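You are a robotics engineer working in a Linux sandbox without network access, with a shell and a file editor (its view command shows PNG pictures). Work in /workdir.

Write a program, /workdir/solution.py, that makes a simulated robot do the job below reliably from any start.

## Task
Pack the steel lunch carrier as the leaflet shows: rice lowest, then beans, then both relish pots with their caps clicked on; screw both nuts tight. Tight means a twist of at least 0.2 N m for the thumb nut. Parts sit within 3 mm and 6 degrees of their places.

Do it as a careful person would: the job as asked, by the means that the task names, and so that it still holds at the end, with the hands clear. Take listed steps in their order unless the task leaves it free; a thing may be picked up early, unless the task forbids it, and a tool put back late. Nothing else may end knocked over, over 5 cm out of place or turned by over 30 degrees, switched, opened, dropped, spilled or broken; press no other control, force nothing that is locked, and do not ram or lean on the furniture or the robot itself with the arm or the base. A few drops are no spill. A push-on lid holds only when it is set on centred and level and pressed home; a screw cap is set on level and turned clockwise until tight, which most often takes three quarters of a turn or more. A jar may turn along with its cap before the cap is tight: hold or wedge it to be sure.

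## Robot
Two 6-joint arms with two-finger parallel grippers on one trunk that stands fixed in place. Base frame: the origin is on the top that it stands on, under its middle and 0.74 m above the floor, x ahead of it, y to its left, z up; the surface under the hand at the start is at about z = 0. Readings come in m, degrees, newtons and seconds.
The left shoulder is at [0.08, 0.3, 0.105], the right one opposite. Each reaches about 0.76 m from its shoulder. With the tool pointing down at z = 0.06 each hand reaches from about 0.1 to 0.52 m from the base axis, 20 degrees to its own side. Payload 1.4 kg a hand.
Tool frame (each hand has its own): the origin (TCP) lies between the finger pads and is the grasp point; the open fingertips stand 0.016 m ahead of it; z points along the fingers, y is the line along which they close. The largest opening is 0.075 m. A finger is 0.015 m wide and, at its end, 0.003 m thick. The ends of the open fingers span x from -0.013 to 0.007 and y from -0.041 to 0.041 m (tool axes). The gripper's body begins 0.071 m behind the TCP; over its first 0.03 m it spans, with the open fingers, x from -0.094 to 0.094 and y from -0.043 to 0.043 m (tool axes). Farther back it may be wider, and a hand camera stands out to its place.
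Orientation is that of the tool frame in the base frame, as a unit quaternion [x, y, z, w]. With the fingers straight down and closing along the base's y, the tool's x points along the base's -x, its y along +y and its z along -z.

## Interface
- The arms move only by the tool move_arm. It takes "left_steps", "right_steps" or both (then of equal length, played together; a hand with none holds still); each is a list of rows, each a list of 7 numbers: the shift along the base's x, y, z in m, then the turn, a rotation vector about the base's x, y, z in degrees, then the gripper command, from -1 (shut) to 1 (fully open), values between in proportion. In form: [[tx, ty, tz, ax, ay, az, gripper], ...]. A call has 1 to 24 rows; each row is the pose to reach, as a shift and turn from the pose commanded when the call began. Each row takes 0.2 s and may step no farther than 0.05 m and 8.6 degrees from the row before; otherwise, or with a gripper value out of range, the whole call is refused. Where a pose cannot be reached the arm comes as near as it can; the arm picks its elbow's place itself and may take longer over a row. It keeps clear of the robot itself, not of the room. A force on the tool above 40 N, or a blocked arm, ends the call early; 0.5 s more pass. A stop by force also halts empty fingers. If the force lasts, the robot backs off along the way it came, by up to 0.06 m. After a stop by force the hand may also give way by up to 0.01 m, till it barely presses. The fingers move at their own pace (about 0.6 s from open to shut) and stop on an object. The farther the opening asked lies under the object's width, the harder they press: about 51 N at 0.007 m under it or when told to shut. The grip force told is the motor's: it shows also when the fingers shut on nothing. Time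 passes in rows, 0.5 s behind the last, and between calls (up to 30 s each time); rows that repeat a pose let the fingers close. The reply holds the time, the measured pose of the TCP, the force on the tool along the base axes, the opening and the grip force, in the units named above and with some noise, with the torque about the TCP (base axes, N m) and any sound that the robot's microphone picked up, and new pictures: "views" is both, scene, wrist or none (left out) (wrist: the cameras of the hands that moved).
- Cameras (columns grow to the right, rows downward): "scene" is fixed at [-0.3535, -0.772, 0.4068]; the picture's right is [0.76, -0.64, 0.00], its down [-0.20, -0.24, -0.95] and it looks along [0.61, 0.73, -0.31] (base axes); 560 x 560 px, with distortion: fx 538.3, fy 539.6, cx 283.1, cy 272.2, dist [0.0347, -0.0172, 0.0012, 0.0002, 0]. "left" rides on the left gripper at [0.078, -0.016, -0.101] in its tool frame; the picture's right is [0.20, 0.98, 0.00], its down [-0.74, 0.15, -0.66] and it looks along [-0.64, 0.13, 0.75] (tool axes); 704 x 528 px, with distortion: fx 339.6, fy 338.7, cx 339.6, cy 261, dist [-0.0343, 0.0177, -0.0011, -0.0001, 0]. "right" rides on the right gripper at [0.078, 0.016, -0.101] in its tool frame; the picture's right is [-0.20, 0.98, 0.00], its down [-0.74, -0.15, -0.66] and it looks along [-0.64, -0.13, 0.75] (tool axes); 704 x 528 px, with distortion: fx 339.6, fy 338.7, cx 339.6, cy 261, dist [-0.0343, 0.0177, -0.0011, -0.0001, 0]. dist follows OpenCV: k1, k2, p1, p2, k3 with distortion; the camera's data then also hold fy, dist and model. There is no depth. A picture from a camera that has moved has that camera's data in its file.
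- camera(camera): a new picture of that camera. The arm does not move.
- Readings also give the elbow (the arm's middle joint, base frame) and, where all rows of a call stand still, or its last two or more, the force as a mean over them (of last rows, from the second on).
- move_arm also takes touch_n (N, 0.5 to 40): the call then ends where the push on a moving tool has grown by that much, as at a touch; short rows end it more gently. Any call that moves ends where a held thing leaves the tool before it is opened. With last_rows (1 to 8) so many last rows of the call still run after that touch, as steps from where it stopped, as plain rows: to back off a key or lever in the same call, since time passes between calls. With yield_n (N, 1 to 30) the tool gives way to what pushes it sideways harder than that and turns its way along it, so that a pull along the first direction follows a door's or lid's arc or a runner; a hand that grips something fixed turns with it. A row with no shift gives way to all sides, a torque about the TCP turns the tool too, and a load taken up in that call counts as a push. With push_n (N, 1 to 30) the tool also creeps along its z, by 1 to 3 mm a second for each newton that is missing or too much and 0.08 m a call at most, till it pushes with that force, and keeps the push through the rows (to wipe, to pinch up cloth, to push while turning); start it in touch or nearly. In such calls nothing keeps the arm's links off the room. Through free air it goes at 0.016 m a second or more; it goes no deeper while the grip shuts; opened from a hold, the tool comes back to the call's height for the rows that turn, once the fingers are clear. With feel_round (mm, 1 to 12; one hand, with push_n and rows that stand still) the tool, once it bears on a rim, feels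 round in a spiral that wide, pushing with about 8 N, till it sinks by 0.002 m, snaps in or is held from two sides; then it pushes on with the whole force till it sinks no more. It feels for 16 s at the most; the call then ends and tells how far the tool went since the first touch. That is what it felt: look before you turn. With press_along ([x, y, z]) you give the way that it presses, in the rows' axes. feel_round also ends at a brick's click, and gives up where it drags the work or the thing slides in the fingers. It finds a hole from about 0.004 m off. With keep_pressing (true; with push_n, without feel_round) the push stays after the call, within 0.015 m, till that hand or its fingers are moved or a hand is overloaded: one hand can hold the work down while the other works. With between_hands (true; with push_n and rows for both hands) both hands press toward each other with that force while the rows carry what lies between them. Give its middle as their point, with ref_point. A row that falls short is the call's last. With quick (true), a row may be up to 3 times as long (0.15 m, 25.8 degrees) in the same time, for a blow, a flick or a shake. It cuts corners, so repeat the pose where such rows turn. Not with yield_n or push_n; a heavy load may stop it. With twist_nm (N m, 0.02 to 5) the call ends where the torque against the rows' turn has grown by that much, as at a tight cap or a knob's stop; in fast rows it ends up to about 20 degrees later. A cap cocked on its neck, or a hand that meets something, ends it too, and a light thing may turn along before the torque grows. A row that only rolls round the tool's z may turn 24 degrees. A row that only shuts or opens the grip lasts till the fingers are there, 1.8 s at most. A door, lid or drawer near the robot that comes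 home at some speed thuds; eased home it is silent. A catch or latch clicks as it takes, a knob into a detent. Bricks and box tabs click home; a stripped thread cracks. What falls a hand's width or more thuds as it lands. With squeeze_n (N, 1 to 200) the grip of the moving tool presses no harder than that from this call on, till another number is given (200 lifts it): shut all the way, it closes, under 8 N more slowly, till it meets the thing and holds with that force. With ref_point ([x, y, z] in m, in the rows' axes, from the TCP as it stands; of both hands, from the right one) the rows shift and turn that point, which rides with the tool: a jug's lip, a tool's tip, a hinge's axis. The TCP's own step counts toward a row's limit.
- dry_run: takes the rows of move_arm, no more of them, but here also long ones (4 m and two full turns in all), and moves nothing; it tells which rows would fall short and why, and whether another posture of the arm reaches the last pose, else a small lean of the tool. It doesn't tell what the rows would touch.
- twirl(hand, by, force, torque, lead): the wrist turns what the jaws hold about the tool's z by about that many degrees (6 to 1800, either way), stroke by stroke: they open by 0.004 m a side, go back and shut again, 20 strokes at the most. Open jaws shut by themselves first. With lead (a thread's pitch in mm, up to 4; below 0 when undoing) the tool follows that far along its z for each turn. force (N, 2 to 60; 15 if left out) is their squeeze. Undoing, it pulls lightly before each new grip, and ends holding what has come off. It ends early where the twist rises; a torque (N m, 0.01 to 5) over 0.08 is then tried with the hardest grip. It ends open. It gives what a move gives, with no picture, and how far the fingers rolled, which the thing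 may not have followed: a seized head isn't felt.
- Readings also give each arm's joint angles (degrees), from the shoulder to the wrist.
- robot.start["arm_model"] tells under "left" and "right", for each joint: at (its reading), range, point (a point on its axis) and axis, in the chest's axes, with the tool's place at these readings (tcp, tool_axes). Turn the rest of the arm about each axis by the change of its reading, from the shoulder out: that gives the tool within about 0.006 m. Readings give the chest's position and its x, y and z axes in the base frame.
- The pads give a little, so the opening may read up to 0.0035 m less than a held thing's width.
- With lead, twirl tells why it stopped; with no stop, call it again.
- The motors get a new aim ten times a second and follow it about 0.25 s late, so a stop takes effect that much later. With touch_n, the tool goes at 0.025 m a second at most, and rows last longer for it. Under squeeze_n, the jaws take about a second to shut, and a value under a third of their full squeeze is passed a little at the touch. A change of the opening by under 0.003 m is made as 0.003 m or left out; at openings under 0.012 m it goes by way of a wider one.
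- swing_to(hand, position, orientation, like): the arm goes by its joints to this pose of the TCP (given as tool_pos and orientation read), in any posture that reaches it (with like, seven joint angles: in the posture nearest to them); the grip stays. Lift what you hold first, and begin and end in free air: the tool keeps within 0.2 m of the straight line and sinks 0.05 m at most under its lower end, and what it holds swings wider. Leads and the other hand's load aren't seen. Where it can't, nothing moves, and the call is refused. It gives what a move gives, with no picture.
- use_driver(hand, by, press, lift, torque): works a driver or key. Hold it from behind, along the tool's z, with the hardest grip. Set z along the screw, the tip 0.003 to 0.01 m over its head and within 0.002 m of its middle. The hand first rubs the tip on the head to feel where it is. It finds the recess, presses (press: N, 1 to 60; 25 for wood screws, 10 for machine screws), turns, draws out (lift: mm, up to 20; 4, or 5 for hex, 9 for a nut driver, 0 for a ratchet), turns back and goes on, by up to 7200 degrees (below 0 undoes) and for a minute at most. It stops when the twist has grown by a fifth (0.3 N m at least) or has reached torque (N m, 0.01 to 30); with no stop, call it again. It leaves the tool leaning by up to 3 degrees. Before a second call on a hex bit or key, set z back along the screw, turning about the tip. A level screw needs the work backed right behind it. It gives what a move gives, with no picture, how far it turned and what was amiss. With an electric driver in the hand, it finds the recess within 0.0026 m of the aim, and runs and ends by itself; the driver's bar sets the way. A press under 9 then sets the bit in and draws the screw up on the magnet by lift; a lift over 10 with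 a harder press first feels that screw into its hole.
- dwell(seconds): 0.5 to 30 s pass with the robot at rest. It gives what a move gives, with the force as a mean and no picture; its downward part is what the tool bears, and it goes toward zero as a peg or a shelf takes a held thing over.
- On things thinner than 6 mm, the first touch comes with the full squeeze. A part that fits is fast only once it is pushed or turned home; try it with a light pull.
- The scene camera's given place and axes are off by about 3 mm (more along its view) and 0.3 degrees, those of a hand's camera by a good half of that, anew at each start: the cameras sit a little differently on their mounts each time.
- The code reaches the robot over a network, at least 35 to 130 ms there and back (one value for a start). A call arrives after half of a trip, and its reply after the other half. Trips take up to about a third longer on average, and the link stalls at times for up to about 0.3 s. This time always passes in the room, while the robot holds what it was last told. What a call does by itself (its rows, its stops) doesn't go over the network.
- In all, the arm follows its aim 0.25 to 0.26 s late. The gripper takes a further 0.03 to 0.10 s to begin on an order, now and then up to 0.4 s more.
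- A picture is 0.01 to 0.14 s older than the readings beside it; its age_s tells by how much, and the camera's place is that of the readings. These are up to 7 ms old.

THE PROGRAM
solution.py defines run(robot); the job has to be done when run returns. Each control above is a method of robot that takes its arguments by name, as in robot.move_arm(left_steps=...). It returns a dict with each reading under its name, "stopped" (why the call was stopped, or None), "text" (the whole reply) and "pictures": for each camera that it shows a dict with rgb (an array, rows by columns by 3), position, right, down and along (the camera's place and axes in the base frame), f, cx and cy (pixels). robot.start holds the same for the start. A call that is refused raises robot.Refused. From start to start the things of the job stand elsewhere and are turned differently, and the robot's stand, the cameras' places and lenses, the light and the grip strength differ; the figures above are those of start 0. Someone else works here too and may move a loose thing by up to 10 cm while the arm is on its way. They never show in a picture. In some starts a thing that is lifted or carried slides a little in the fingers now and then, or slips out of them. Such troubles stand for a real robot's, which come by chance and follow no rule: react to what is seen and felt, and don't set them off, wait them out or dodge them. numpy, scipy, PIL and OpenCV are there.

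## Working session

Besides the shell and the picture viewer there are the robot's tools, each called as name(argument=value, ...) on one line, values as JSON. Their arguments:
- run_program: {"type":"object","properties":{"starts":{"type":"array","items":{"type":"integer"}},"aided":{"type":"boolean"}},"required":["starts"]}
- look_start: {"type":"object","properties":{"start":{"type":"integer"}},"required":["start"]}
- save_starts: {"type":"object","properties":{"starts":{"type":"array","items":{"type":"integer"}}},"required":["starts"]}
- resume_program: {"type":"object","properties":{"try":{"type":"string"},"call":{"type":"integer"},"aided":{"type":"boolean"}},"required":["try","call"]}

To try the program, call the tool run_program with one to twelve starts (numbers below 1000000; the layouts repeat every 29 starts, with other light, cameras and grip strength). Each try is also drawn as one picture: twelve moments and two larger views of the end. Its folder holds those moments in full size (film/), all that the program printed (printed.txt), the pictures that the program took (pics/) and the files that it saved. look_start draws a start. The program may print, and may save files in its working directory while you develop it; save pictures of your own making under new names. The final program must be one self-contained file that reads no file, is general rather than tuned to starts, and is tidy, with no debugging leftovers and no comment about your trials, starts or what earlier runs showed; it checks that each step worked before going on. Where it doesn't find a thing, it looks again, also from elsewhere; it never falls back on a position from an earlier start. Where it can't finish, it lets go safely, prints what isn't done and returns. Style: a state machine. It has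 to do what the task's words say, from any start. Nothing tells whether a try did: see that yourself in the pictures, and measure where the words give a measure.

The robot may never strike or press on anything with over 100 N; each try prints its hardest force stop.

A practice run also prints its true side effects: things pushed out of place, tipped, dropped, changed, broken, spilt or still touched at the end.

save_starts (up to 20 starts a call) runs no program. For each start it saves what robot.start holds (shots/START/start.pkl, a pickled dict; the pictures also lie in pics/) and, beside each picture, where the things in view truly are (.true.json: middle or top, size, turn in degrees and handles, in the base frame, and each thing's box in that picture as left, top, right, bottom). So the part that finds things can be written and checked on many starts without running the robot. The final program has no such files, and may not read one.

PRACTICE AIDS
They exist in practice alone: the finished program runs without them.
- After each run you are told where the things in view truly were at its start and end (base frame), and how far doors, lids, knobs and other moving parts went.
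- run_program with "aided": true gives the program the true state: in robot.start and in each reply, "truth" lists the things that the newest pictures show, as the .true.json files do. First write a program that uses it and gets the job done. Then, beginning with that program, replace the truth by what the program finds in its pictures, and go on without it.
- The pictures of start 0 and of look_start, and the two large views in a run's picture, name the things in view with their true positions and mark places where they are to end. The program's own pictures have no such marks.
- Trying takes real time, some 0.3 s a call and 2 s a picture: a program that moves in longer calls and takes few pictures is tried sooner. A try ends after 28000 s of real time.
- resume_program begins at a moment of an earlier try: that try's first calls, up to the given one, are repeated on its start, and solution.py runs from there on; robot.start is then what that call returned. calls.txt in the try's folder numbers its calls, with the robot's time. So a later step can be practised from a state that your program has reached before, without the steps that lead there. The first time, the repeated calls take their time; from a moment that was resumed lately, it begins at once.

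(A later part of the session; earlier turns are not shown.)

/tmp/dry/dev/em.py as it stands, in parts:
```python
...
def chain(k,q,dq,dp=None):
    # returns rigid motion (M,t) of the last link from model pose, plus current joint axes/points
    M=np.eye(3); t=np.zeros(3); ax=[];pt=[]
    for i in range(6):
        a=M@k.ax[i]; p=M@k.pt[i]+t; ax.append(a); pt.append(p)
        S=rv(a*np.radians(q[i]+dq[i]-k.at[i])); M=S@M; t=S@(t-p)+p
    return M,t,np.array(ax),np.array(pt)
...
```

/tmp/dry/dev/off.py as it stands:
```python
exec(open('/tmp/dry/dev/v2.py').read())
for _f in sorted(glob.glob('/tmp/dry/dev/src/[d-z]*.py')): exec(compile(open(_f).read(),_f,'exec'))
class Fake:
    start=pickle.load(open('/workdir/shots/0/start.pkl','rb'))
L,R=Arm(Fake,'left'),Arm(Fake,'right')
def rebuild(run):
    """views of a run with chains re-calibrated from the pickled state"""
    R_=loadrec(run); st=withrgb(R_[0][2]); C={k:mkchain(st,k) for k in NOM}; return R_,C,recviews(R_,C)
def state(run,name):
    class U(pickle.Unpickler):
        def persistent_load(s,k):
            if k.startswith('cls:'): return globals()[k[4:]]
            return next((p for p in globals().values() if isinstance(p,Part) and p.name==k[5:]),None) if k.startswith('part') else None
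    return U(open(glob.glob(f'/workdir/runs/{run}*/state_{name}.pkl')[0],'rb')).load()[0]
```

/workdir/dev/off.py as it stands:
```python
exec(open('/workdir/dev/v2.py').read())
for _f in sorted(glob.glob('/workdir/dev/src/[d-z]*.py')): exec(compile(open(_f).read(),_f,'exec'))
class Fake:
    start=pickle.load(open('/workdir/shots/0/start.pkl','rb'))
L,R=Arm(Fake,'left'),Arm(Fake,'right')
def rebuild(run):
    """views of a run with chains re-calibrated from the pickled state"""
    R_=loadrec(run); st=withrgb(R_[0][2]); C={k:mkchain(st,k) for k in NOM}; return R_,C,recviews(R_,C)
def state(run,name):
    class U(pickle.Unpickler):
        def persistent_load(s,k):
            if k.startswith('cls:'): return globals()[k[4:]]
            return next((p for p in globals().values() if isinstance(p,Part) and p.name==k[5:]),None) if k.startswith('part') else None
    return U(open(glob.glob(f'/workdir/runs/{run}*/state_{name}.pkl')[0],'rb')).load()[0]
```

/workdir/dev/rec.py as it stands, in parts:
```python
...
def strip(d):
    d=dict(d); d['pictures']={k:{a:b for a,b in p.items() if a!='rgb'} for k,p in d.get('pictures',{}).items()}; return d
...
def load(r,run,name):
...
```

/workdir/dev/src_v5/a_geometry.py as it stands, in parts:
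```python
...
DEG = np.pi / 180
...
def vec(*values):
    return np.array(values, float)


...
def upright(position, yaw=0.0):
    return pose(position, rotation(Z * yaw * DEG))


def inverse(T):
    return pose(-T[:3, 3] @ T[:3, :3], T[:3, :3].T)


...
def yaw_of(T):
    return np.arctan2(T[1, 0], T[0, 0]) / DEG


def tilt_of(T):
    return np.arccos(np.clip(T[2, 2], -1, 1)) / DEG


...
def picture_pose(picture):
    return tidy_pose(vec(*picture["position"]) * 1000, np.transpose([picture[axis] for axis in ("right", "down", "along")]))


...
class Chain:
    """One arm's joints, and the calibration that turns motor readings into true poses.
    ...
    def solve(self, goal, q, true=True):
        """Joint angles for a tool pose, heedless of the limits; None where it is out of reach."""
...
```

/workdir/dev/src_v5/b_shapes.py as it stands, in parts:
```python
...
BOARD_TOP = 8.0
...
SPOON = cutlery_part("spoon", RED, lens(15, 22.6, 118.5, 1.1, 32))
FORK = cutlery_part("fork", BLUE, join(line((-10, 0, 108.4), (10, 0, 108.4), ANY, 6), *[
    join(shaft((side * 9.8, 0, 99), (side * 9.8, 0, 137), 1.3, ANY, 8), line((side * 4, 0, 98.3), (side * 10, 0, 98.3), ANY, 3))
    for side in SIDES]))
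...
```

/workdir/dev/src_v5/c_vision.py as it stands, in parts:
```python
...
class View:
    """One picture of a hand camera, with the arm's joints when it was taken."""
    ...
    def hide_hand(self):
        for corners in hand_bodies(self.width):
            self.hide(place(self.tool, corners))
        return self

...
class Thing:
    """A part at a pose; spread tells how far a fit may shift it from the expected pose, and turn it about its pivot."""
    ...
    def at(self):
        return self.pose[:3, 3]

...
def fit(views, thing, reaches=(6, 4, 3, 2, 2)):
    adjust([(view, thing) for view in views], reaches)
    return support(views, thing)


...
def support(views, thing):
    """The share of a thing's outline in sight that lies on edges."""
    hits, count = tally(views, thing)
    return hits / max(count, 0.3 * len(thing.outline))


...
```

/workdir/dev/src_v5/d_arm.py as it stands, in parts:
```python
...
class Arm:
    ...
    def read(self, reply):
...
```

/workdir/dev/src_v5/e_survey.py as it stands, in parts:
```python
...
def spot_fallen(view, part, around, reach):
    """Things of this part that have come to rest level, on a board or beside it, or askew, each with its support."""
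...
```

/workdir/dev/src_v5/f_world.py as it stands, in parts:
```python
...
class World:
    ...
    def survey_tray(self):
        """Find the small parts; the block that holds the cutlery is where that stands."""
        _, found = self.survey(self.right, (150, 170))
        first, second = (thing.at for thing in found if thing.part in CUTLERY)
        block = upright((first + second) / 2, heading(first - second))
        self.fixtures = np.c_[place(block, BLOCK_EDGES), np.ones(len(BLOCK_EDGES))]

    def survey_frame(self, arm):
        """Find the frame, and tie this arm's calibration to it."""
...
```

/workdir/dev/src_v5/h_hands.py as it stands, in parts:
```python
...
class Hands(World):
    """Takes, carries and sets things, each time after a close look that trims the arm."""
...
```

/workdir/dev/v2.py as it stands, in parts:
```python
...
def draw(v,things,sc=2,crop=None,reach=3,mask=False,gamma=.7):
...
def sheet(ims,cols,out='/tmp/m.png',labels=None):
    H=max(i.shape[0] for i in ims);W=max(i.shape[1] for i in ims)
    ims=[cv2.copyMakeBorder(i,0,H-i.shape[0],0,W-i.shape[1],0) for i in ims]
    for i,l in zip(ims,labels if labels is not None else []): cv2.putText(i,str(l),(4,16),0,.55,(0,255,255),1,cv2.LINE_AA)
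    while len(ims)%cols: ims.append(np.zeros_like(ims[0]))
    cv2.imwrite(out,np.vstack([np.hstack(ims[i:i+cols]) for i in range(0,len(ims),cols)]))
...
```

```bash
cd /workdir/dev; sed -n 95,198p src/a_geometry.py; grep -n "def look" -A22 src/d_arm.py; grep -n "def __init__" -A22 src/d_arm.py; grep -n "def travel" -A75 src/d_arm.py; grep -n "class Part" -A28 src/b_shapes.py; grep -n "BOARD_TOP *[,=]" src/b_shapes.py src/a_geometry.py
```

```text
def tilt_of(T):
    return np.arccos(np.clip(T[2, 2], -1, 1)) / DEG


def heading(v):
    return np.arctan2(v[1], v[0]) / DEG


def picture_pose(picture):
    return tidy_pose(vec(*picture["position"]) * 1000, np.transpose([picture[axis] for axis in ("right", "down", "along")]))


def read_pose(reply, side):
    return pose(vec(*reply[side + "_tool_pos"]) * 1000, Rotation.from_quat(reply[side + "_orientation"]).as_matrix())


def hand_pose(position, yaw=0.0, pitch=0.0):
    """Fingers down, the camera looking toward yaw; pitch swings the fingers that way too."""
    return pose(position, rotation(Z * yaw * DEG) @ rotation(Y * (180 - pitch) * DEG))


# ---------------------------------------------------------------- arm kinematics

class Chain:
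    """One arm's joints, and the calibration that turns motor readings into true poses.

    The calibration holds six joint offsets, a shift and a turn of the arm's foot,
    and a shift and a turn of the camera on its mount.
    """

    SPREAD = np.r_[vec(.7, .5, .5, 6, 3, 3) * DEG, 25, 12, 12, vec(.3, .3, .1) * DEG, .5, .5, .5, vec(.2, .2, .2) * DEG]
    FOOT_PITCH = -0.55 * DEG

    def __init__(self, start, side):
        model = start["arm_model"][side]
        self.real = [i for i, (low, high) in enumerate(model["range"]) if high > low]
        chest = vec(*start["chest position"])
        self.at = np.array(model["at"])[self.real] * DEG
        self.low, self.high = np.array(model["range"])[self.real].T * DEG
        self.points = (np.array(model["point"])[self.real] + chest) * 1000
        self.axes = unit(np.array(model["axis"])[self.real])
        self.tool = tidy_pose((chest + model["tcp"]) * 1000, np.transpose(model["tool_axes"]))
        self.foot = self.points[0] * vec(1, 1, 0)
        self.mount = inverse(self.tool) @ picture_pose(start["pictures"][side])
        self.calibration = np.zeros(18)

    @staticmethod
    def bend(q):
        """How the joints give under the arm's own weight."""
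        return vec(0, 0.3 * np.sin(q[1]), 0.55, 1.25 * np.sin(q[1:4].sum()), 0.95 * np.cos(q[4]), 0) * DEG

    def forward(self, q, true=True):
        """The tool's pose, with the joints' axes and a point on each."""
        T = np.eye(4)
        if true:
            q = q + self.bend(q) + self.calibration[:6]
            T = shifted(turned_about(self.foot, self.calibration[9:12] + Y * self.FOOT_PITCH), self.calibration[6:9])
        axes, points = self.axes.copy(), self.points.copy()
        for i in range(6):
            axes[i], points[i] = T[:3, :3] @ axes[i], place(T, points[i])
            T = T @ turned_about(self.points[i], self.axes[i] * (q[i] - self.at[i]))
        return T @ self.tool, axes, points

    def tool_pose(self, q, true=True):
        return self.forward(q, true)[0]

    @staticmethod
    def jacobian(point, axes, points):
        return np.r_[np.cross(axes, point - points).T, axes.T]

    def solve(self, goal, q, true=True):
        """Joint angles for a tool pose, heedless of the limits; None where it is out of reach."""
        weight = vec(1, 1, 1, 200, 200, 200)
        for _ in range(30):
            T, axes, points = self.forward(q, true)
            error = between(T, goal) * weight
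            if norm(error) < 0.01:
                return q
            J = self.jacobian(T[:3, 3], axes, points) * weight[:, None]
            step = np.linalg.solve(J.T @ J + np.eye(6), J.T @ error)
            q = q + step / max(1, np.abs(step).max() / 0.5)
        return None

    def margin(self, q):
        """Degrees left to the nearest joint limit."""
        return -np.inf if q is None else min((q - self.low).min(), (self.high - q).min()) / DEG

    @property
    def camera_on_tool(self):
        return nudged(self.mount, self.calibration[12:])

    def camera_pose(self, q):
        return self.tool_pose(q) @ self.camera_on_tool

    def camera_jacobian(self, q):
        """How the calibration nudges the camera."""
        T, axes, points = self.forward(q)
        eye = place(T, self.mount[:3, 3])
        J = np.zeros((6, 18))
        J[:, :6] = self.jacobian(eye, axes, points)
        J[:3, 6:9] = np.eye(3)
        J[:, 9:12] = self.jacobian(eye, np.eye(3), self.foot)
        J[:3, 12:15] = J[3:, 15:] = T[:3, :3]
        return J
216:    def look(self):
217-        self.read(self.robot.dwell(seconds=0.5))
218-        picture = self.robot.camera(camera=self.side)["pictures"][self.side]
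219-        view = View(picture, self.chain, self.q, self.width).hide_hand()
220-        view.slack = between(view.pose, self.trim @ view.pose)
221-        view.update()
222-        return view
223-
224-    def room(self, q):
225-        """The gap that the robot, going by its motors, reckons between the hand and its own body."""
226-        T, axes, joints = self.chain.forward(q, true=False)
227-        balls = self.HAND_BALLS * vec(1, np.sign(self.chain.mount[1, 3]), 1, 1)
228-        up = unit(joints[2] - joints[1])
229-        upper_arm = joints[1] + self.UPPER_ARM[:, :2] @ np.array([np.cross(axes[1], up), up])
230-        body = np.vstack([np.c_[upper_arm, self.UPPER_ARM[:, 2]], np.r_[joints[0], 50], self.POST])
231-        gaps = norm(place(T, balls[:, :3])[:, None] - body[:, :3]) - balls[:, 3:] - body[:, 3]
232-        return min(gaps.min(), 2 * (self.ELBOW_STOP - q[2] / DEG))
233-
234-    def allows(self, T, spare):
235-        """Whether the robot itself would take the hand down to this pose, and this much nearer to the arm's foot."""
236-        q = self.solve(T)
237-        if self.room(q) > 20:
238-            return True
45:    def __init__(self, robot, side):
46-        self.robot, self.side = robot, side
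47-        self.chain = Chain(robot.start, side)
48-        self.q, self.heard = self.chain.at, ""
49-        self.read(robot.start)
50-        self.opening = self.OPEN
51-        self.sag, self.trim = np.zeros(6), np.eye(4)
52-        self.force, self.force_point = np.zeros(3), np.zeros(3)
53-        self.load, self.hold, self.hold_quality, self.widths = None, np.eye(4), 1.0, (0, 0)
54-        self.take_stand()
55-
56-    def read(self, reply):
57-        joints = vec(*reply[self.side + "_joint angles"])[self.chain.real] * DEG
58-        exact = self.chain.solve(read_pose(reply, self.side), joints, true=False)
59-        self.motors = joints if exact is None else exact
60-        self.q = np.clip(self.q, self.motors - self.PLAY, self.motors + self.PLAY)
61-        self.width = reply[self.side + "_width"] * 1000
62-        self.twist = reply[self.side + "_torque"][2]
63-        self.heard += reply.get("heard", "")
64-        self.reply = reply
65-
66-    def take_stand(self, command=None):
67-        """Go on from this commanded pose, or else from the measured one."""
279:    def travel(self, goal, obstacles):
280-        """Go to a pose by the shortest free way: out of the present pose, round the arm's foot, and in to the goal."""
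281-        self.trim = np.eye(4)
282-        last = self.solve(goal)
283-        if self.chain.margin(last) < 0.3:
284-            raise Trouble(f"the {self.side} arm cannot reach there")
285-        ends = [(T, self.gaps(T, q, obstacles)) for T, q in ((self.pose, self.q), (goal, last))]
286-
287-        def keeps(berth, q):
288-            T = self.chain.tool_pose(q)
289-            needed = [gaps - 2 + vec(0.3, 0.3, 1, 0.3) * max(0, norm((T - end)[:2, 3]) - 15) for end, gaps in ends]
290-            return (self.gaps(T, q, obstacles) >= np.min(needed + [berth], 0)).all()
291-
292-        def ways(free):
293-            yield [self.q], [last]
294-            outs, backs = [], []
295-            for unwind in (0, 0.5):
296-                outs += self.exits(self.q, unwind, free)
297-                backs += self.exits(last, unwind, free)
298-                for (_, out), (_, back) in sorted(itertools.product(outs, backs), key=lambda pair: pair[0][0] + pair[1][0]):
299-                    yield out, back
300-
301-        for berth in self.BERTHS:
302-            free = functools.partial(keeps, berth)
303-            for out, back in ways(free):
304-                across = self.swing(out[-1], back[-1])
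305-                if all(free(q) for first in range(4) for q in across[first::4]):
306-                    say('  narrow', berth) if berth[0] < 10 else 0  #D
307-                    return self.follow([q for leg in (out, across, back[::-1]) for q in leg[:0:-2][::-1]] + [last])
308-        raise Trouble(f"the {self.side} arm has no free way there")
80:class Part:
81-    """A kind of thing. Its round body hides what lies behind; after a turn by period it looks the same.
82-
83-    The foot holds outlines that show only while it is lifted; unseen holds beads that have no outline;
84-    screens are boxes, as middle and half size, in its other pieces that hide things.
85-    A toppled part has a righting: the motion after which it would fall onto its foot.
86-    """
87-
88-    name: str
89-    outline: np.ndarray
90-    radius: float = 0.0
91-    height: float = 0.0
92-    period: int = 0
93-    hollow: bool = False
94-    least: float = 0.55
95-    foot: tuple = ()
96-    unseen: tuple = ()
97-    screens: tuple = ()
98-    righting: np.ndarray = None
99-
100-    @functools.cached_property
101-    def beads(self):
102-        """Small balls along its edges, as rows of middle and radius."""
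103-        beads = np.vstack([np.c_[self.outline[:, :3], np.abs(self.outline[:, 12])], *self.unseen])
104-        return beads[beads[:, 3] < 10]
105-
106-    @functools.cached_property
107-    def planes(self):
108-        """Planes that enclose it."""
src/b_shapes.py:124:BOARD_TOP = 8.0
```

```bash
cd /workdir/dev; cat > re165.py <<'EOF'
exec(open('/workdir/dev/off.py').read())
def say(*a): print(*a)
def drawn(*a): pass
RUN='/workdir/runs/072_start165/pics/'
class F:
    start=pickle.load(open('/workdir/shots/165/start.pkl','rb')); n=0
W=Hands(F); arm=W.right
nominal=Chain(F.start,'right').mount
def view_of(n,width):
    p=json.load(open(f'{RUN}{n:03d}_right.json')); p['rgb']=cv2.imread(f'{RUN}{n:03d}_right.png')[:,:,::-1].copy()
    T=picture_pose(p)@inverse(nominal)
    qs=[arm.chain.solve(T,arm.chain.at+vec(a,0,0,0,0,b)*DEG,False) for a in (0,-30,30) for b in (0,60,-60)]
    q=max([q for q in qs if q is not None],key=arm.chain.margin)
    v=View(p,arm.chain,q,width).hide_hand(); v.blockers=W.things; return v
queue=[26,30,34,38,42]
W.look_from=lambda arm,vp: view_of(queue.pop(0),75)
W.survey_tray(); print(queue); W.survey_frame(arm)
for t in W.things: print(t.part.name,t.at,yaw_of(t.pose))
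fork=next(t for t in W.things if t.part is FORK); spoon=next(t for t in W.things if t.part is SPOON)
if __name__=='__main__':
    ims=[]
    v=view_of(878,18); ims.append(draw(v,[fork,spoon],1))
    v=view_of(887,2); ims.append(draw(v,[fork],1))
    W.things[:]=[fork,W.frame]
    for n in (905,908,911,914,917,920,924,927,930,934,937,940,944):
        v=view_of(n,18); v.blockers=[]
        t0=time.time(); found=spot_fallen(v,FORK,upright((*fork.at[:2],BOARD_TOP),yaw_of(fork.pose)),120)
        found.sort(key=lambda o:-o[0])
        print(n,round(time.time()-t0,1),[(round(float(q),2),t.at.round().tolist(),round(yaw_of(t.pose)),round(tilt_of(t.pose),1)) for q,t in found[:3]])
        ims.append(draw(v,[t for _,t in found[:1]],1))
    sheet([cv2.resize(i,None,fx=.7,fy=.7,interpolation=cv2.INTER_AREA) for i in ims[:12]],3)
EOF
python3 re165.py; grep -A8 -i '"fork"\|"spoon"\|board' ../shots/165/pics/000_scene.true.json | tr -d ' \n' | cut -c1-1500
```

```text
[38, 42]
cap [ 232.46 -235.51    8.05] 92.09924953464409
cap [ 237.49 -303.3     8.06] 93.41867498427247
carrying bar [ 297.54 -275.67    7.97] 94.18340415047355
spoon [ 334.24 -363.44    7.96] 97.85537610810461
fork [ 345.6  -416.04    8.  ] 81.99984663192073
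relish pot [ 169.62 -308.22    8.  ] 112.6141774467927
thumb nut [ 177.25 -414.66    8.02] 84.66178851544133
thumb nut [ 244.97 -409.63    7.98] 88.4000146785349
relish pot [ 164.63 -240.47    8.02] 99.69438599031365
frame [263.81 -88.99  -0.06] -91.75738417861912
905 11.5 [(0.65, [338.0, -415.0, 8.0], 94, np.float64(0.0)), (0.61, [338.0, -421.0, 0.0], 93, np.float64(0.0)), (0.57, [338.0, -418.0, 0.0], 93, np.float64(0.0))]
908 11.5 [(0.68, [381.0, -454.0, -0.0], 150, np.float64(0.0)), (0.52, [376.0, -450.0, 8.0], 152, np.float64(0.0)), (0.5, [347.0, -421.0, 0.0], 96, np.float64(0.0))]
911 11.8 [(0.62, [338.0, -413.0, 8.0], 106, np.float64(0.0)), (0.55, [336.0, -415.0, 5.0], 111, np.float64(1.9)), (0.55, [342.0, -411.0, 0.0], 112, np.float64(0.0))]
914 13.1 [(0.55, [334.0, -413.0, 8.0], 45, np.float64(0.0)), (0.5, [337.0, -413.0, -0.0], 44, np.float64(0.0)), (0.44, [341.0, -413.0, 11.0], 38, np.float64(4.0))]
917 11.2 [(0.3, [352.0, -396.0, 0.0], 86, np.float64(0.0)), (0.28, [338.0, -382.0, 8.0], 135, np.float64(4.9)), (0.28, [351.0, -392.0, 8.0], 90, np.float64(0.0))]
920 11.9 [(0.44, [327.0, -361.0, -0.0], 100, np.float64(0.0)), (0.36, [342.0, -395.0, 9.0], 145, np.float64(5.4)), (0.36, [373.0, -416.0, 0.0], 103, np.float64(0.0))]
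924 11.0 [(0.31, [328.0, -308.0, 8.0], -7, np.float64(0.0)), (0.31, [342.0, -312.0, 8.0], -6, np.float64(1.7)), (0.31, [339.0, -310.0, -0.0], -7, np.float64(0.0))]
927 10.6 [(0.46, [389.0, -303.0, 0.0], -6, np.float64(0.0)), (0.4, [373.0, -306.0, 8.0], -6, np.float64(0.0)), (0.29, [373.0, -303.0, 8.0], -4, np.float64(2.4))]
930 11.2 [(0.37, [359.0, -398.0, 0.0], 150, np.float64(0.0)), (0.34, [349.0, -394.0, 8.0], 150, np.float64(0.0)), (0.31, [327.0, -387.0, 8.0], 123, np.float64(0.0))]
934 10.2 [(0.51, [349.0, -398.0, 7.0], 146, np.float64(3.0)), (0.43, [357.0, -399.0, -0.0], 144, np.float64(0.0)), (0.43, [357.0, -399.0, 0.0], 144, np.float64(0.0))]
937 10.5 [(0.55, [358.0, -406.0, 0.0], 40, np.float64(0.0)), (0.52, [349.0, -395.0, 8.0], 48, np.float64(0.0)), (0.5, [351.0, -399.0, 8.0], 27, np.float64(2.3))]
940 10.6 [(0.49, [347.0, -396.0, 8.0], 144, np.float64(3.1)), (0.48, [348.0, -397.0, 8.0], 146, np.float64(3.0)), (0.4, [360.0, -401.0, 0.0], 144, np.float64(0.0))]
944 10.4 [(0.48, [357.0, -396.0, 0.0], 170, np.float64(0.0)), (0.47, [350.0, -395.0, 8.0], 171, np.float64(0.0)), (0.45, [369.0, -395.0, 8.0], 15, np.float64(0.0))]
```

View /tmp/m.png

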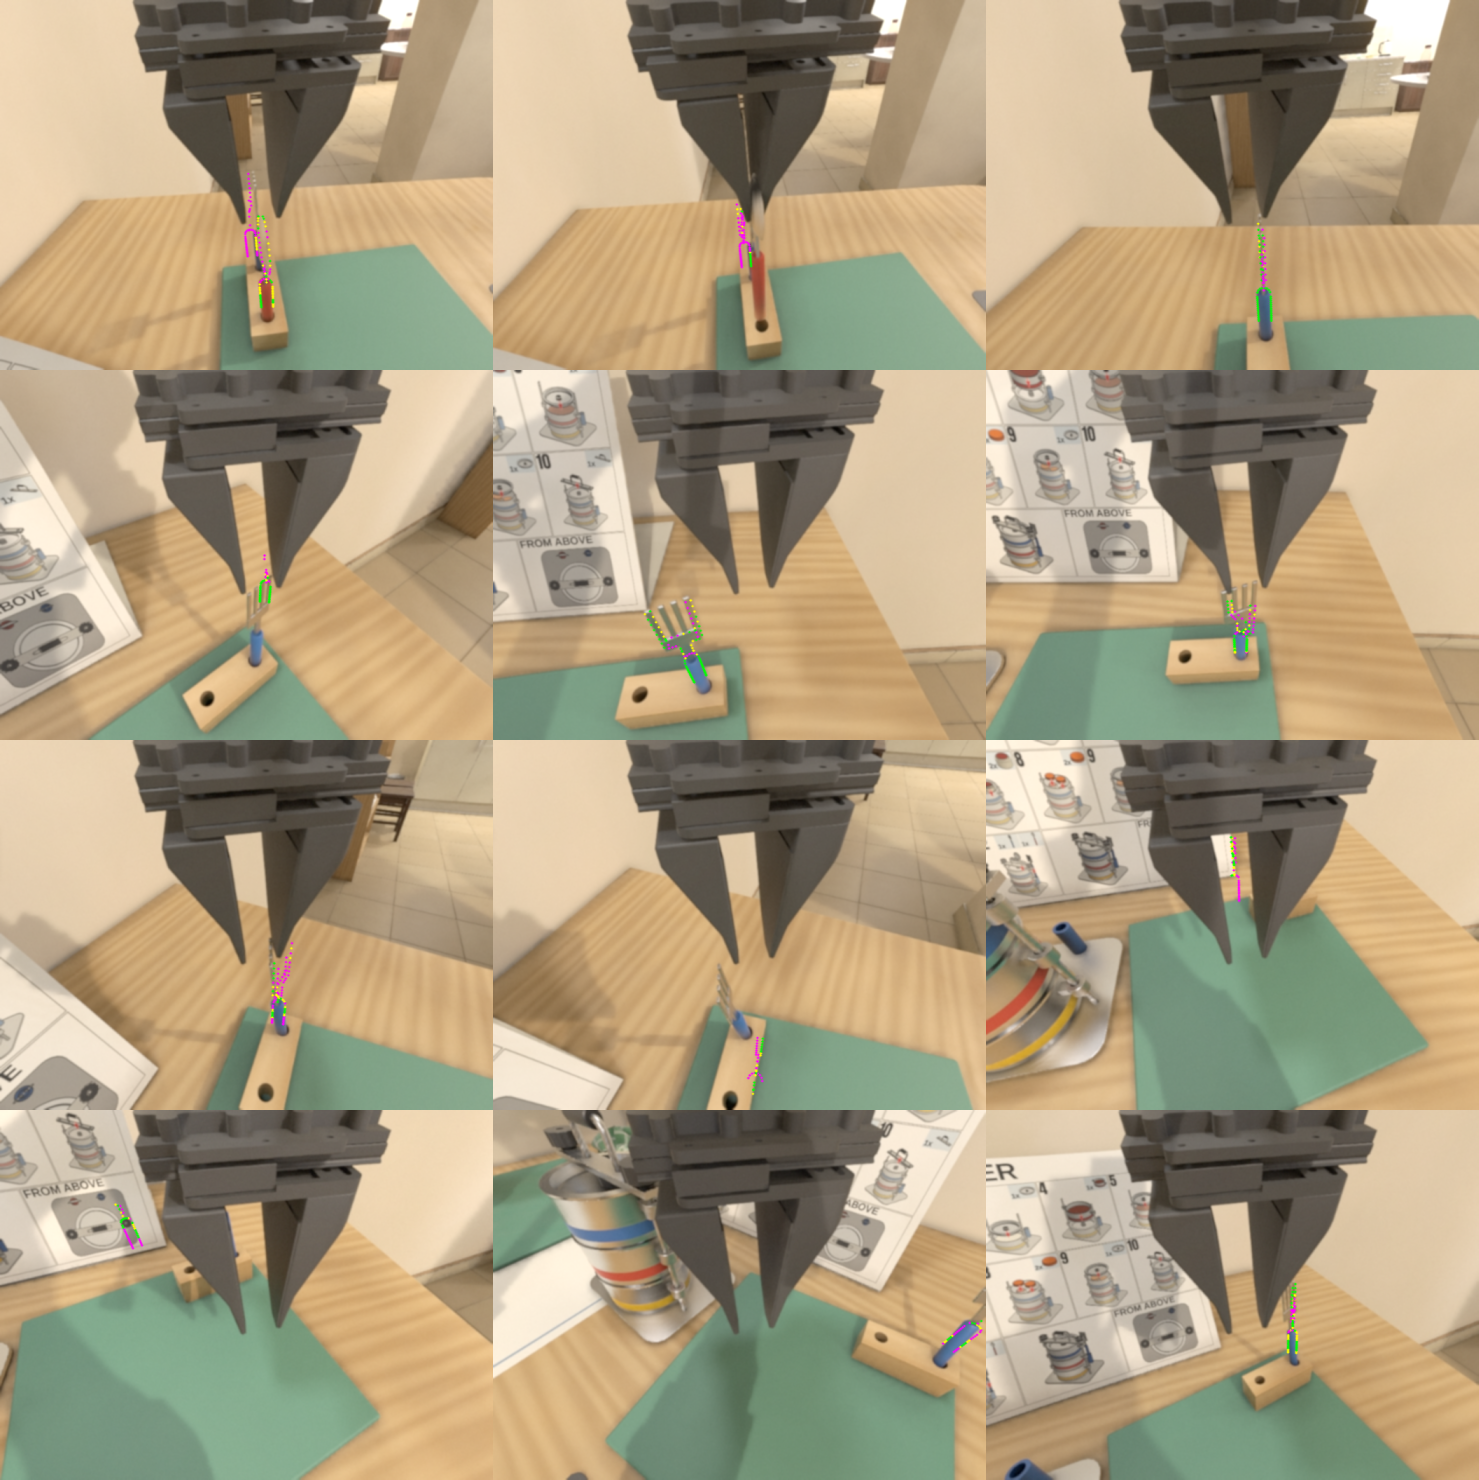

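```bash
cd /workdir/dev; python3 - <<'EOF'
import glob,re
import numpy as np
out={'spoon':[],'fork':[]}
for f in sorted(glob.glob('/workdir/runs/0[5-7]*/printed.txt')):
    if int(f.split('/')[3][:3])<55: continue
    cur=None
    for l in open(f):
        if l.startswith('====='): cur=l.split()[1]
        if cur in out and l.strip().startswith('loose'):
            n=[float(x) for x in re.findall(r'-?\d+\.?\d*(?:e-?\d+)?',l)]
            out[cur].append((f.split('/')[3],n[0],n[1],n[2],n[6],n[7],n[8]))
for k,v in out.items():
    print(k,len(v)); a=np.array([x[1:] for x in v])
    print(' q',np.sort(a[:,0]).round(2))
    print(' shift',np.sort(np.hypot(a[:,1]-a[:,4],a[:,2]-a[:,5])).round(1))
    print(' yaw',np.sort(a[:,3]).round(0))
EOF
sed -n 1,79p src/b_shapes.py | grep -n "BLUE\|RED\|def " ; cat rec.py | head -60; cat build.sh final.sh; ls ../runs | grep -c .; ls ../runs/071_start151
```

```text
spoon 0
12:RED = unit(vec(0.6, -1, -0.4))
13:BLUE = unit(vec(-1, -0.2, 0.7))
18:def samples(points, tangents, tone, swell=0.0, facing=ANY):
23:def ring(radius, z, tone, count, facing=(0, 0), x=0.0, y=0.0, swell=0.0, arc=(0, 360)):
30:def line(a, b, tone, count, swell=0.0, facing=ANY):
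35:def shaft(a, b, radius, tone, count):
39:def join(*outlines):
43:def moved(outline, T):
47:def lens(half_width, half_height, z, swell, count):
55:def drum(radius, bottom, top, tone, count, x=0.0, y=0.0):
61:def box(xs, ys, zs):
65:def plate(half_length, half_width, corner, middle, tone, spacing):


# ---- dev recorder
import pickle, time, os, sys
np.set_printoptions(precision=2,suppress=True,linewidth=220)
D6=vec(1,1,1,1/DEG,1/DEG,1/DEG)
FH=open('log.txt','w')
def say(*a): print(*[round(float(x),2) if isinstance(x,(float,np.floating)) else x for x in a],file=FH,flush=True)
def strip(d):
    d=dict(d); d['pictures']={k:{a:b for a,b in p.items() if a!='rgb'} for k,p in d.get('pictures',{}).items()}; return d
class Rec:
    def __init__(s,robot):
        s.r=robot; s.start=robot.start; s.Refused=robot.Refused; s.n=0; s.f=open('rec.pkl','wb'); pickle.dump(('start',{},strip(robot.start)),s.f); s.t0=time.time(); s.truth={}; s.last=robot.start; s.note(robot.start)
    def note(s,d):
        if d.get('truth'): s.truth=d['truth']
    def __getattr__(s,name):
        if name.startswith('__'): raise AttributeError(name)
        def call(**kw):
            s.n+=1
            d=getattr(s.r,name)(**kw); pickle.dump((name,kw,strip(d)),s.f); s.f.flush(); s.note(d); s.last=d
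            extra={k:v for k,v in d.items() if k not in ('text','pictures','truth','time_s','stopped','taken') and 'joints allow' not in k and not k.startswith(('left_','right_','chest'))}
            if extra or d.get('stopped'): say('  #',s.n,name,d.get('stopped') or extra)
            return d
        return call
def cal(a): return a.side,a.chain.calibration[:6]/DEG,a.chain.calibration[6:9]
import copyreg, io
class _P(pickle.Pickler):
    def persistent_id(s,o):
        if isinstance(o,Rec): return 'robot'
        if isinstance(o,Part): return 'part:'+o.name
        if isinstance(o,np.ndarray) and o.ndim>=2 and o.shape[0]==528: return 'none'
        if isinstance(o,type) and o.__name__ in globals() and globals()[o.__name__] is o and o.__module__==Rec.__module__: return 'cls:'+o.__name__
def dump(obj,r,name):
    with open(f'state_{name}.pkl','wb') as f: _P(f).dump((obj,r.n))
    say('== state',name,'at call',r.n)
def load(r,run,name):
    import glob
    class U(pickle.Unpickler):
        def persistent_load(s,k):
            if k=='robot': return r
            if k=='none': return None
            if k.startswith('cls:'): return globals()[k[4:]]
            return next((p for p in globals().values() if isinstance(p,Part) and p.name==k[5:]),None)
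    obj,r.n=U(open(glob.glob(f'/workdir/runs/{run}*/state_{name}.pkl')[0],'rb')).load(); return obj
def drawn(v,things,name,sc=1.5):
    im=cv2.resize((255*np.clip(v.image[:,:,::-1]*.8,0,1)**.75).astype(np.uint8),None,fx=sc,fy=sc,interpolation=cv2.INTER_CUBIC)
    for t in things:
        P,off,n,w=v.measure(t.outline,t.pose,3)
        for u,o,ww in zip(v.project(P),off,w): cv2.circle(im,tuple(((u+.5)*sc*16-8).astype(int)),16,(0,255,0) if ww>.5 and abs(o)<.7 else (0,255,255) if ww>.3 and abs(o)<1.5 else (255,0,255),-1,cv2.LINE_AA,4)
    cv2.imwrite(name+'.jpg',im[::-1,::-1].copy(),[1,92])
def force(a): return vec(*a.reply[a.side+'_contact_force'])
def tru(r,name): return [(t['centre'],t['yaw'],t['tilt'],t['foot_top_z']) for t in r.truth if name in t['name']]
def checkpoint(W): dump(W,W.arm.robot,'s%d'%sum(s.done for s in W.steps)); say('clock',time.time()-W.robot.t0,'cpu',time.process_time(),'sim',W.robot.last.get('time_s'))
def chance(view,thing):
    def sup(T):
        _,o,_,w=view.measure(thing.outline,T,3); return (w*(abs(o)<1)).sum()/max(len(o),1),len(o)
    a,n=sup(thing.pose); return 'n=%d on=%.2f off=%.2f'%(n,a,np.mean([sup(shifted(thing.pose,d))[0] for d in ((6,0,0),(-6,0,0),(0,6,0),(0,-6,0))]))
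KEYS={'lid':'lid','relish pot':'relish pot','cap':'cap','thumb nut':'nut','carrying bar':'bar','spoon':'spoon','fork':'fork'}
def truth(W,thing):
    tr=W.arm.robot.truth; fr=[t for t in tr if 'frame' in t['name']]
#!/bin/bash
# build.sh [dev files...]: solution.py from the sources, then any dev files
cd /workdir/dev; cat src/*.py "$@" > ../solution.py; python3 -m py_compile ../solution.py && wc -l ../solution.py
#!/bin/bash
cd /workdir/dev; (cat head.txt; cat src/*.py | grep -v '#D$'; cat tail.txt) > ${1:-../solution.py}; python3 -m py_compile ${1:-../solution.py} && wc -l ${1:-../solution.py}
190
calls.txt
film
film.png
log.txt
p102.jpg
p105.jpg
p114.jpg
p117.jpg
p129.jpg
p133.jpg
p143.jpg
p146.jpg
p153.jpg
p158.jpg
p169.jpg
p16_361.jpg
p16_364.jpg
p172.jpg
p185.jpg
p190.jpg
p205.jpg
p213.jpg
p230.jpg
p234.jpg
p243.jpg
p251.jpg
p255.jpg
p264.jpg
p287.jpg
p291.jpg
p300.jpg
p315.jpg
p319.jpg
p328.jpg
p331.jpg
p344.jpg
p348.jpg
p367.jpg
p37.jpg
p375.jpg
p378.jpg
p388.jpg
p392.jpg
p402.jpg
p47.jpg
p50.jpg
p505.jpg
p509.jpg
p519.jpg
p595.jpg
p598.jpg
p707.jpg
p711.jpg
p79.jpg
p807.jpg
p810.jpg
p821.jpg
p824.jpg
p83.jpg
p841.jpg
p845.jpg
p854.jpg
p874.jpg
p878.jpg
p887.jpg
p904.jpg
p91.jpg
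p94.jpg
pics
printed.txt
q102.jpg
q129.jpg
q153.jpg
q185.jpg
q230.jpg
q251.jpg
q287.jpg
q315.jpg
q344.jpg
q388.jpg
q505.jpg
q595.jpg
q707.jpg
q79.jpg
q807.jpg
q821.jpg
q841.jpg
q874.jpg
q904.jpg
rec.pkl
solution.py
state_s0.pkl
state_s1.pkl
state_s10.pkl
state_s11.pkl
state_s12.pkl
state_s13.pkl
state_s14.pkl
state_s15.pkl
state_s16.pkl
state_s17.pkl
state_s18.pkl
state_s19.pkl
state_s2.pkl
state_s3.pkl
state_s4.pkl
state_s5.pkl
state_s6.pkl
state_s7.pkl
state_s8.pkl
state_s9.pklTraceback (most recent call last):
  File "<stdin>", line 14, in <module>
IndexError: too many indices for array: array is 1-dimensional, but 2 were indexed
```

```bash
cd /workdir/dev; python3 - <<'EOF'
import glob,re
import numpy as np
np.set_printoptions(linewidth=200,suppress=True)
out={'spoon':[],'fork':[]}
for f in sorted(glob.glob('/workdir/runs/0[5-7]*/log.txt')):
    if int(f.split('/')[3][:3])<55: continue
    cur=None
    for l in open(f):
        if l.startswith('====='): cur=l.split()[1]
        if cur in out and l.strip().startswith('loose'):
            n=[float(x) for x in re.findall(r'-?\d+\.?\d*(?:e-?\d+)?',l)]
            out[cur].append((f.split('/')[3],n[0],n[1],n[2],n[6],n[7],n[8]))
for k,v in out.items():
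    print(k,len(v)); a=np.array([x[1:] for x in v])
    print(' q',np.sort(a[:,0]).round(2))
    print(' shift',np.sort(np.hypot(a[:,1]-a[:,4],a[:,2]-a[:,5])).round(1))
    print(' yaw',np.sort(a[:,3]).round(0))
    print(sorted(v,key=lambda x:x[1])[:5])
EOF
sed -n 60,100p rec.py; cat x11.py; sed -n 60,110p v2.py | grep -n "def " ; grep -n "def recviews" -A14 v2.py;  grep -n "def loadrec" -A14 v2.py; cat dry.py | head -50
```

```text
spoon 25
 q [0.59 0.64 0.64 0.65 0.65 0.65 0.66 0.66 0.67 0.67 0.68 0.7  0.71 0.71 0.71 0.72 0.72 0.73 0.73 0.73 0.74 0.76 0.76 0.77 0.77]
 shift [0.2 0.3 0.3 0.6 0.7 0.7 0.8 0.8 0.9 0.9 0.9 1.  1.2 1.2 1.3 1.3 1.3 1.6 1.6 1.6 1.9 2.1 2.1 2.4 2.4]
 yaw [-7. -5. -3. -3. -2. -2. -2. -1.  0.  1.  1.  1.  2.  2.  2.  3.  4.  4.  6.  8.  8.  8. 11. 11. 13.]
[('065_start138', 0.59, 0.37, 0.25, 5.53, -0.09, -0.06), ('065_start131', 0.64, -0.18, -0.09, -0.99, 0.04, 0.02), ('071_start151', 0.64, 0.1, 0.59, 11.09, -0.03, -0.15), ('065_start136', 0.65, 0.54, 0.41, 8.5, -0.13, -0.1), ('071_start154', 0.65, 0.71, -0.23, -1.97, -0.18, 0.06)]
fork 25
 q [0.51 0.59 0.6  0.62 0.62 0.64 0.65 0.65 0.65 0.66 0.67 0.68 0.68 0.68 0.69 0.7  0.7  0.73 0.74 0.74 0.74 0.76 0.77 0.78 0.8 ]
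 shift [0.1 0.2 0.3 0.3 0.4 0.5 0.6 0.6 0.6 0.7 0.7 0.8 0.9 1.1 1.1 1.1 1.4 1.4 1.4 1.5 1.6 1.8 2.1 2.1 2.1]
 yaw [-11. -11. -10. -10.  -8.  -7.  -5.  -5.  -2.  -1.  -1.  -0.   2.   3.   3.   4.   6.   7.   8.   9.  11.  11.  12.  12.  15.]
[('065_start128', 0.51, -0.82, -0.26, 3.14, 0.21, 0.06), ('071_start152', 0.59, -0.11, -0.04, -1.19, 0.03, 0.01), ('071_start154', 0.6, -1.1, 0.23, 14.74, 0.28, -0.06), ('065_start131', 0.62, -1.57, 0.53, 11.3, 0.39, -0.13), ('065_start133', 0.62, 0.27, 0.36, 1.88, -0.07, -0.09)]
    tr=W.arm.robot.truth; fr=[t for t in tr if 'frame' in t['name']]
    if fr: W.__dict__['_fr']=upright(vec(*fr[0]['centre'][:2],0)*1000,fr[0]['yaw'])@pose((0,-14.1,0))
    if '_fr' not in W.__dict__: return ''
    rel=place(inverse(W.frame.pose),thing.at); k=KEYS.get(thing.part.name,thing.part.name)
    c=[(place(inverse(W._fr),vec(*t['centre'][:2],t['foot_top_z'][0])*1000),t) for t in tr if t['name'].endswith(k) or k in t['name'] and k!='relish pot']
    if not c: return ''
    p,t=min(c,key=lambda x:norm(x[0]-rel)); return 'TRUE',p.round(1),round(wrap(t['yaw']-yaw_of(W._fr),thing.part.period or 360)),t['tilt']
def revive(r,run,name):
    W=load(r,run,name); W.robot=r; W.__dict__.setdefault('shift',np.zeros(3)); W.__dict__.setdefault('fixtures',np.zeros((0,4)))
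    for a in (W.left,W.right): a.__dict__.setdefault('heard',''); a.__dict__.setdefault('widths',(0,0))
    for t in W.things: t.outline=t.part.outline; t.__dict__.setdefault('pivot',np.eye(4))
    W.__dict__.setdefault('idle_twists',[]); W.__dict__.setdefault('strays',[]); W.__dict__.setdefault('regrips',0)
    F=W.frame.pose; G=tidy_pose(F[:3,3],F[:3,:3])
    for t in W.packed: T=G@np.linalg.inv(F)@t.pose; t.pose=tidy_pose(T[:3,3],T[:3,:3])
    new=leaflet(); old={b.name:b for b in W.steps}
    for a in new:
        if a.name in old: a.thing,a.done=old[a.name].thing,old[a.name].done
    W.steps=new; return W
def run(robot):
    r=Rec(robot); W=Packer(r)
    W.run(W.survey_all)
22:def loadrec(run):
33:def withrgb(r):
35:def recviews(R,chains):
94:def recviews(R,chains):
95-    out=[]; last=None; Q={k:c.at for k,c in chains.items()}; PLAY=vec(.12,0,0,0,0,0)*DEG
96-    for i,(n,kw,r) in enumerate(R):
97-        if 'left_tool_pos' in r:
98-            last=r
99-            for k,c in chains.items():
100-                m=c.solve(read_pose(r,k),np.array(r[k+'_joint angles'])[c.real]*DEG,False); Q[k]=np.clip(Q[k],m-PLAY,m+PLAY)
101-        for side in r['pictures']:
102-            if side in chains:
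103-                d=withrgb(r); v=View(d['pictures'][side],chains[side],Q[side],last[side+'_width']*1000).hide_hand(); v.rgb=d['pictures'][side]['rgb']; v.side=side; v.n=i; v.d=last; out.append(v)
104-    return out
81:def loadrec(run):
82-    d=sorted(glob.glob(f"/workdir/runs/{run}*"))[0]; out=[]; f=open(d+'/rec.pkl','rb')
83-    try:
84-        while True: out.append(pickle.load(f))
85-    except EOFError: pass
86-    files=sorted(glob.glob(d+'/pics/*.png'),key=lambda p:int(os.path.basename(p).split('_')[0])); by={}
87-    for p in files: by.setdefault(os.path.basename(p)[:-4].split('_')[1],[]).append(p)
88-    for n,kw,r in out:
89-        for k,p in r['pictures'].items():
90-            if by.get(k): p['file']=by[k].pop(0)
91-    return out
92-def withrgb(r):
93-    r=dict(r); r['pictures']={k:dict(p,rgb=cv2.imread(p['file'])[:,:,::-1]) for k,p in r['pictures'].items() if 'file' in p}; return r
94-def recviews(R,chains):
95-    out=[]; last=None; Q={k:c.at for k,c in chains.items()}; PLAY=vec(.12,0,0,0,0,0)*DEG
# kinematics-only run of the state machine on saved layouts
exec(open('/workdir/dev/off.py').read())
LOG=[]
def say(*a): LOG.append(a); VERB and print(*a)
VERB=os.environ.get('V'); drawn=checkpoint=lambda *a:None; force=chance=truth=lambda *a:''
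NAMES={'rice tin':RICE,'bean tin':BEANS,'relish tin':RELISH,'dished tin lid':LID,'relish pot':POT,'relish pot cap':CAP,'thumb nut':NUT,'carrying bar':BAR,'red lunch spoon':SPOON,'blue lunch fork':FORK}
class FR:
    n=0
    class Refused(Exception): pass
def play(s,path,touching=False,**o):
    for q in path:
        if s.room(q)<-3: say('BODY',s.room(q)); s.reply={'stopped':None}; return False
        s.q=s.aim=q
    s.robot.n+=1; s.robot.rows+=len(path); s.twist=.5 if o.get('twist_nm',0)>.3 else 0; s.heard+='snap'; return True
def grip(s,opening,**o): s.opening=opening; s.width=opening or (np.mean(s.widths) if s.load else 0)
Arm.play=play; Arm.grip=grip; Arm.allows=lambda s,T,k:s.room(s.solve(T))>k-3
by_its_ears=lambda v,T:(T,1); find_mount=lambda v:None; View=lambda *a:None; fit_alone=lambda *a:1
class P(Packer):
    def close_look(s,arm): arm.load and setattr(arm.load,'pose',arm.pose@arm.hold)
    def see_loose(s,*a): pass
    def see_carrier(s,arm,b): s.close_look(arm)
    def see_packed(s): s.step.thing.pose=s.seat; return True
    def find_carrier(s,arm): pass
def layout(n):
    T=[]
    for f in sorted(glob.glob(f'/workdir/shots/{n}/**/*.true.json',recursive=True)):
        d=json.load(open(f))
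        for t in (d if isinstance(d,list) else d.get('things',d.get('truth'))):
            if not any(u['name']==t['name'] and norm(vec(*u['centre'])-t['centre'])<.005 for u in T): T.append(t)
    return T
def world(n,st,rng):
    r=FR(); r.start=st; r.rows=0; W=P(r); dx=-rng.uniform(-3,14)*X
    for a in (W.left,W.right): a.chain.calibration[3:6]=rng.uniform(-1,1,3)*vec(7,2.5,3)*DEG
    T=layout(n)
    for t in T:
        c=vec(*t['centre'])*1000+dx
        if t['name'] in NAMES: W.things.append(Thing(NAMES[t['name']],upright((*c[:2],8),t['yaw'])))
        if 'frame' in t['name']: W.frame=Thing(FRAME,upright((*c[:2],0),t['yaw'])@pose((0,-14.1,0)))
    # complete the tray from its pattern
    bar=next(t for t in W.things if t.part is BAR)
    for part,xs in ((POT,((-45,-130),(23,-130))),(CAP,((-45,-62),(23,-62))),(NUT,((130,-130),(130,-62)))):
        for x,y in xs:
            B=upright(bar.at,wrap(yaw_of(bar.pose)+90,180)-90)@pose((x,y,0))
            if not any(t.part is part and norm(t.at-B[:3,3])<15 for t in W.things): W.things.append(Thing(part,B))
    for a in (W.left,W.right): W.floors[a]=cv2.convexHull(np.vstack([place(t.pose,t.part.beads[:,:3])[:,:2] for t in W.things if t.at[1]*a.chain.foot[1]>0]).astype(np.float32))
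    a,b=(t.at for t in W.things if t.part in CUTLERY); W.fixtures=np.c_[place(upright((a+b)/2,heading(a-b)),BLOCK_EDGES),np.ones(len(BLOCK_EDGES))]
    assert len(W.things)==15,(n,[t.part.name for t in W.things])
    W.things.append(W.frame); W.packed.append(W.frame); W.rest(W.left); W.go(W.right,W.right.leaned(hand_pose(*W.FRAME_VIEWS['right'][1]))); return W
if 'LIB' not in globals():
    import io,contextlib
```

```bash
cd /workdir/dev; cat > re165b.py <<'EOF'
__name__='lib'
exec(open('/workdir/dev/re165.py').read())
views,found=W.surveys[arm]
print([round(float(support([v],fork)),2) for v in views],[round(float(support([v],spoon)),2) for v in views])
good=Thing(FORK,upright((338,-414,8),95)); print([round(float(support([v],good)),2) for v in views])
print(fit(views[:3],good),good.at,yaw_of(good.pose),[round(float(support([v],good)),2) for v in views])
sheet([draw(v,[t,spoon],2.5,480) for t in (fork,good) for v in views[:3]],3)
EOF
python3 re165b.py | tail -3
```

```text
Traceback (most recent call last):
  File "/workdir/dev/re165b.py", line 2, in <module>
    exec(open('/workdir/dev/re165.py').read())
    ~~~~^^^^^^^^^^^^^^^^^^^^^^^^^^^^^^^^^^^^^^
  File "<string>", line 1, in <module>
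  File "<string>", line 2, in <module>
  File "/workdir/dev/src/i_packer.py", line 5, in <module>
    @dataclass(eq=False)
     ~~~~~~~~~^^^^^^^^^^
AttributeError: 'NoneType' object has no attribute '__dict__'. Did you mean: '__dir__'?
```

View /tmp/m.png

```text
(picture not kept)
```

```bash
cd /workdir/dev; sed -i "s/^if __name__=='__main__':/if 'LIB' not in globals():/" re165.py; sed -i "s/^__name__='lib'/LIB=1/" re165b.py; python3 re165b.py | tail -3
```

```text
[0.0, 0.83, 0.0, 0.0, 0.0] [0.95, 1.0, 0.81, 0.0, 0.0]
[0.0, 0.8, 0.0, 0.0, 0.0]
0.9722222222222223 [ 343.94 -415.97    8.  ] 94.99518665172495 [0.0, 0.87, 0.1, 0.0, 0.0]
```

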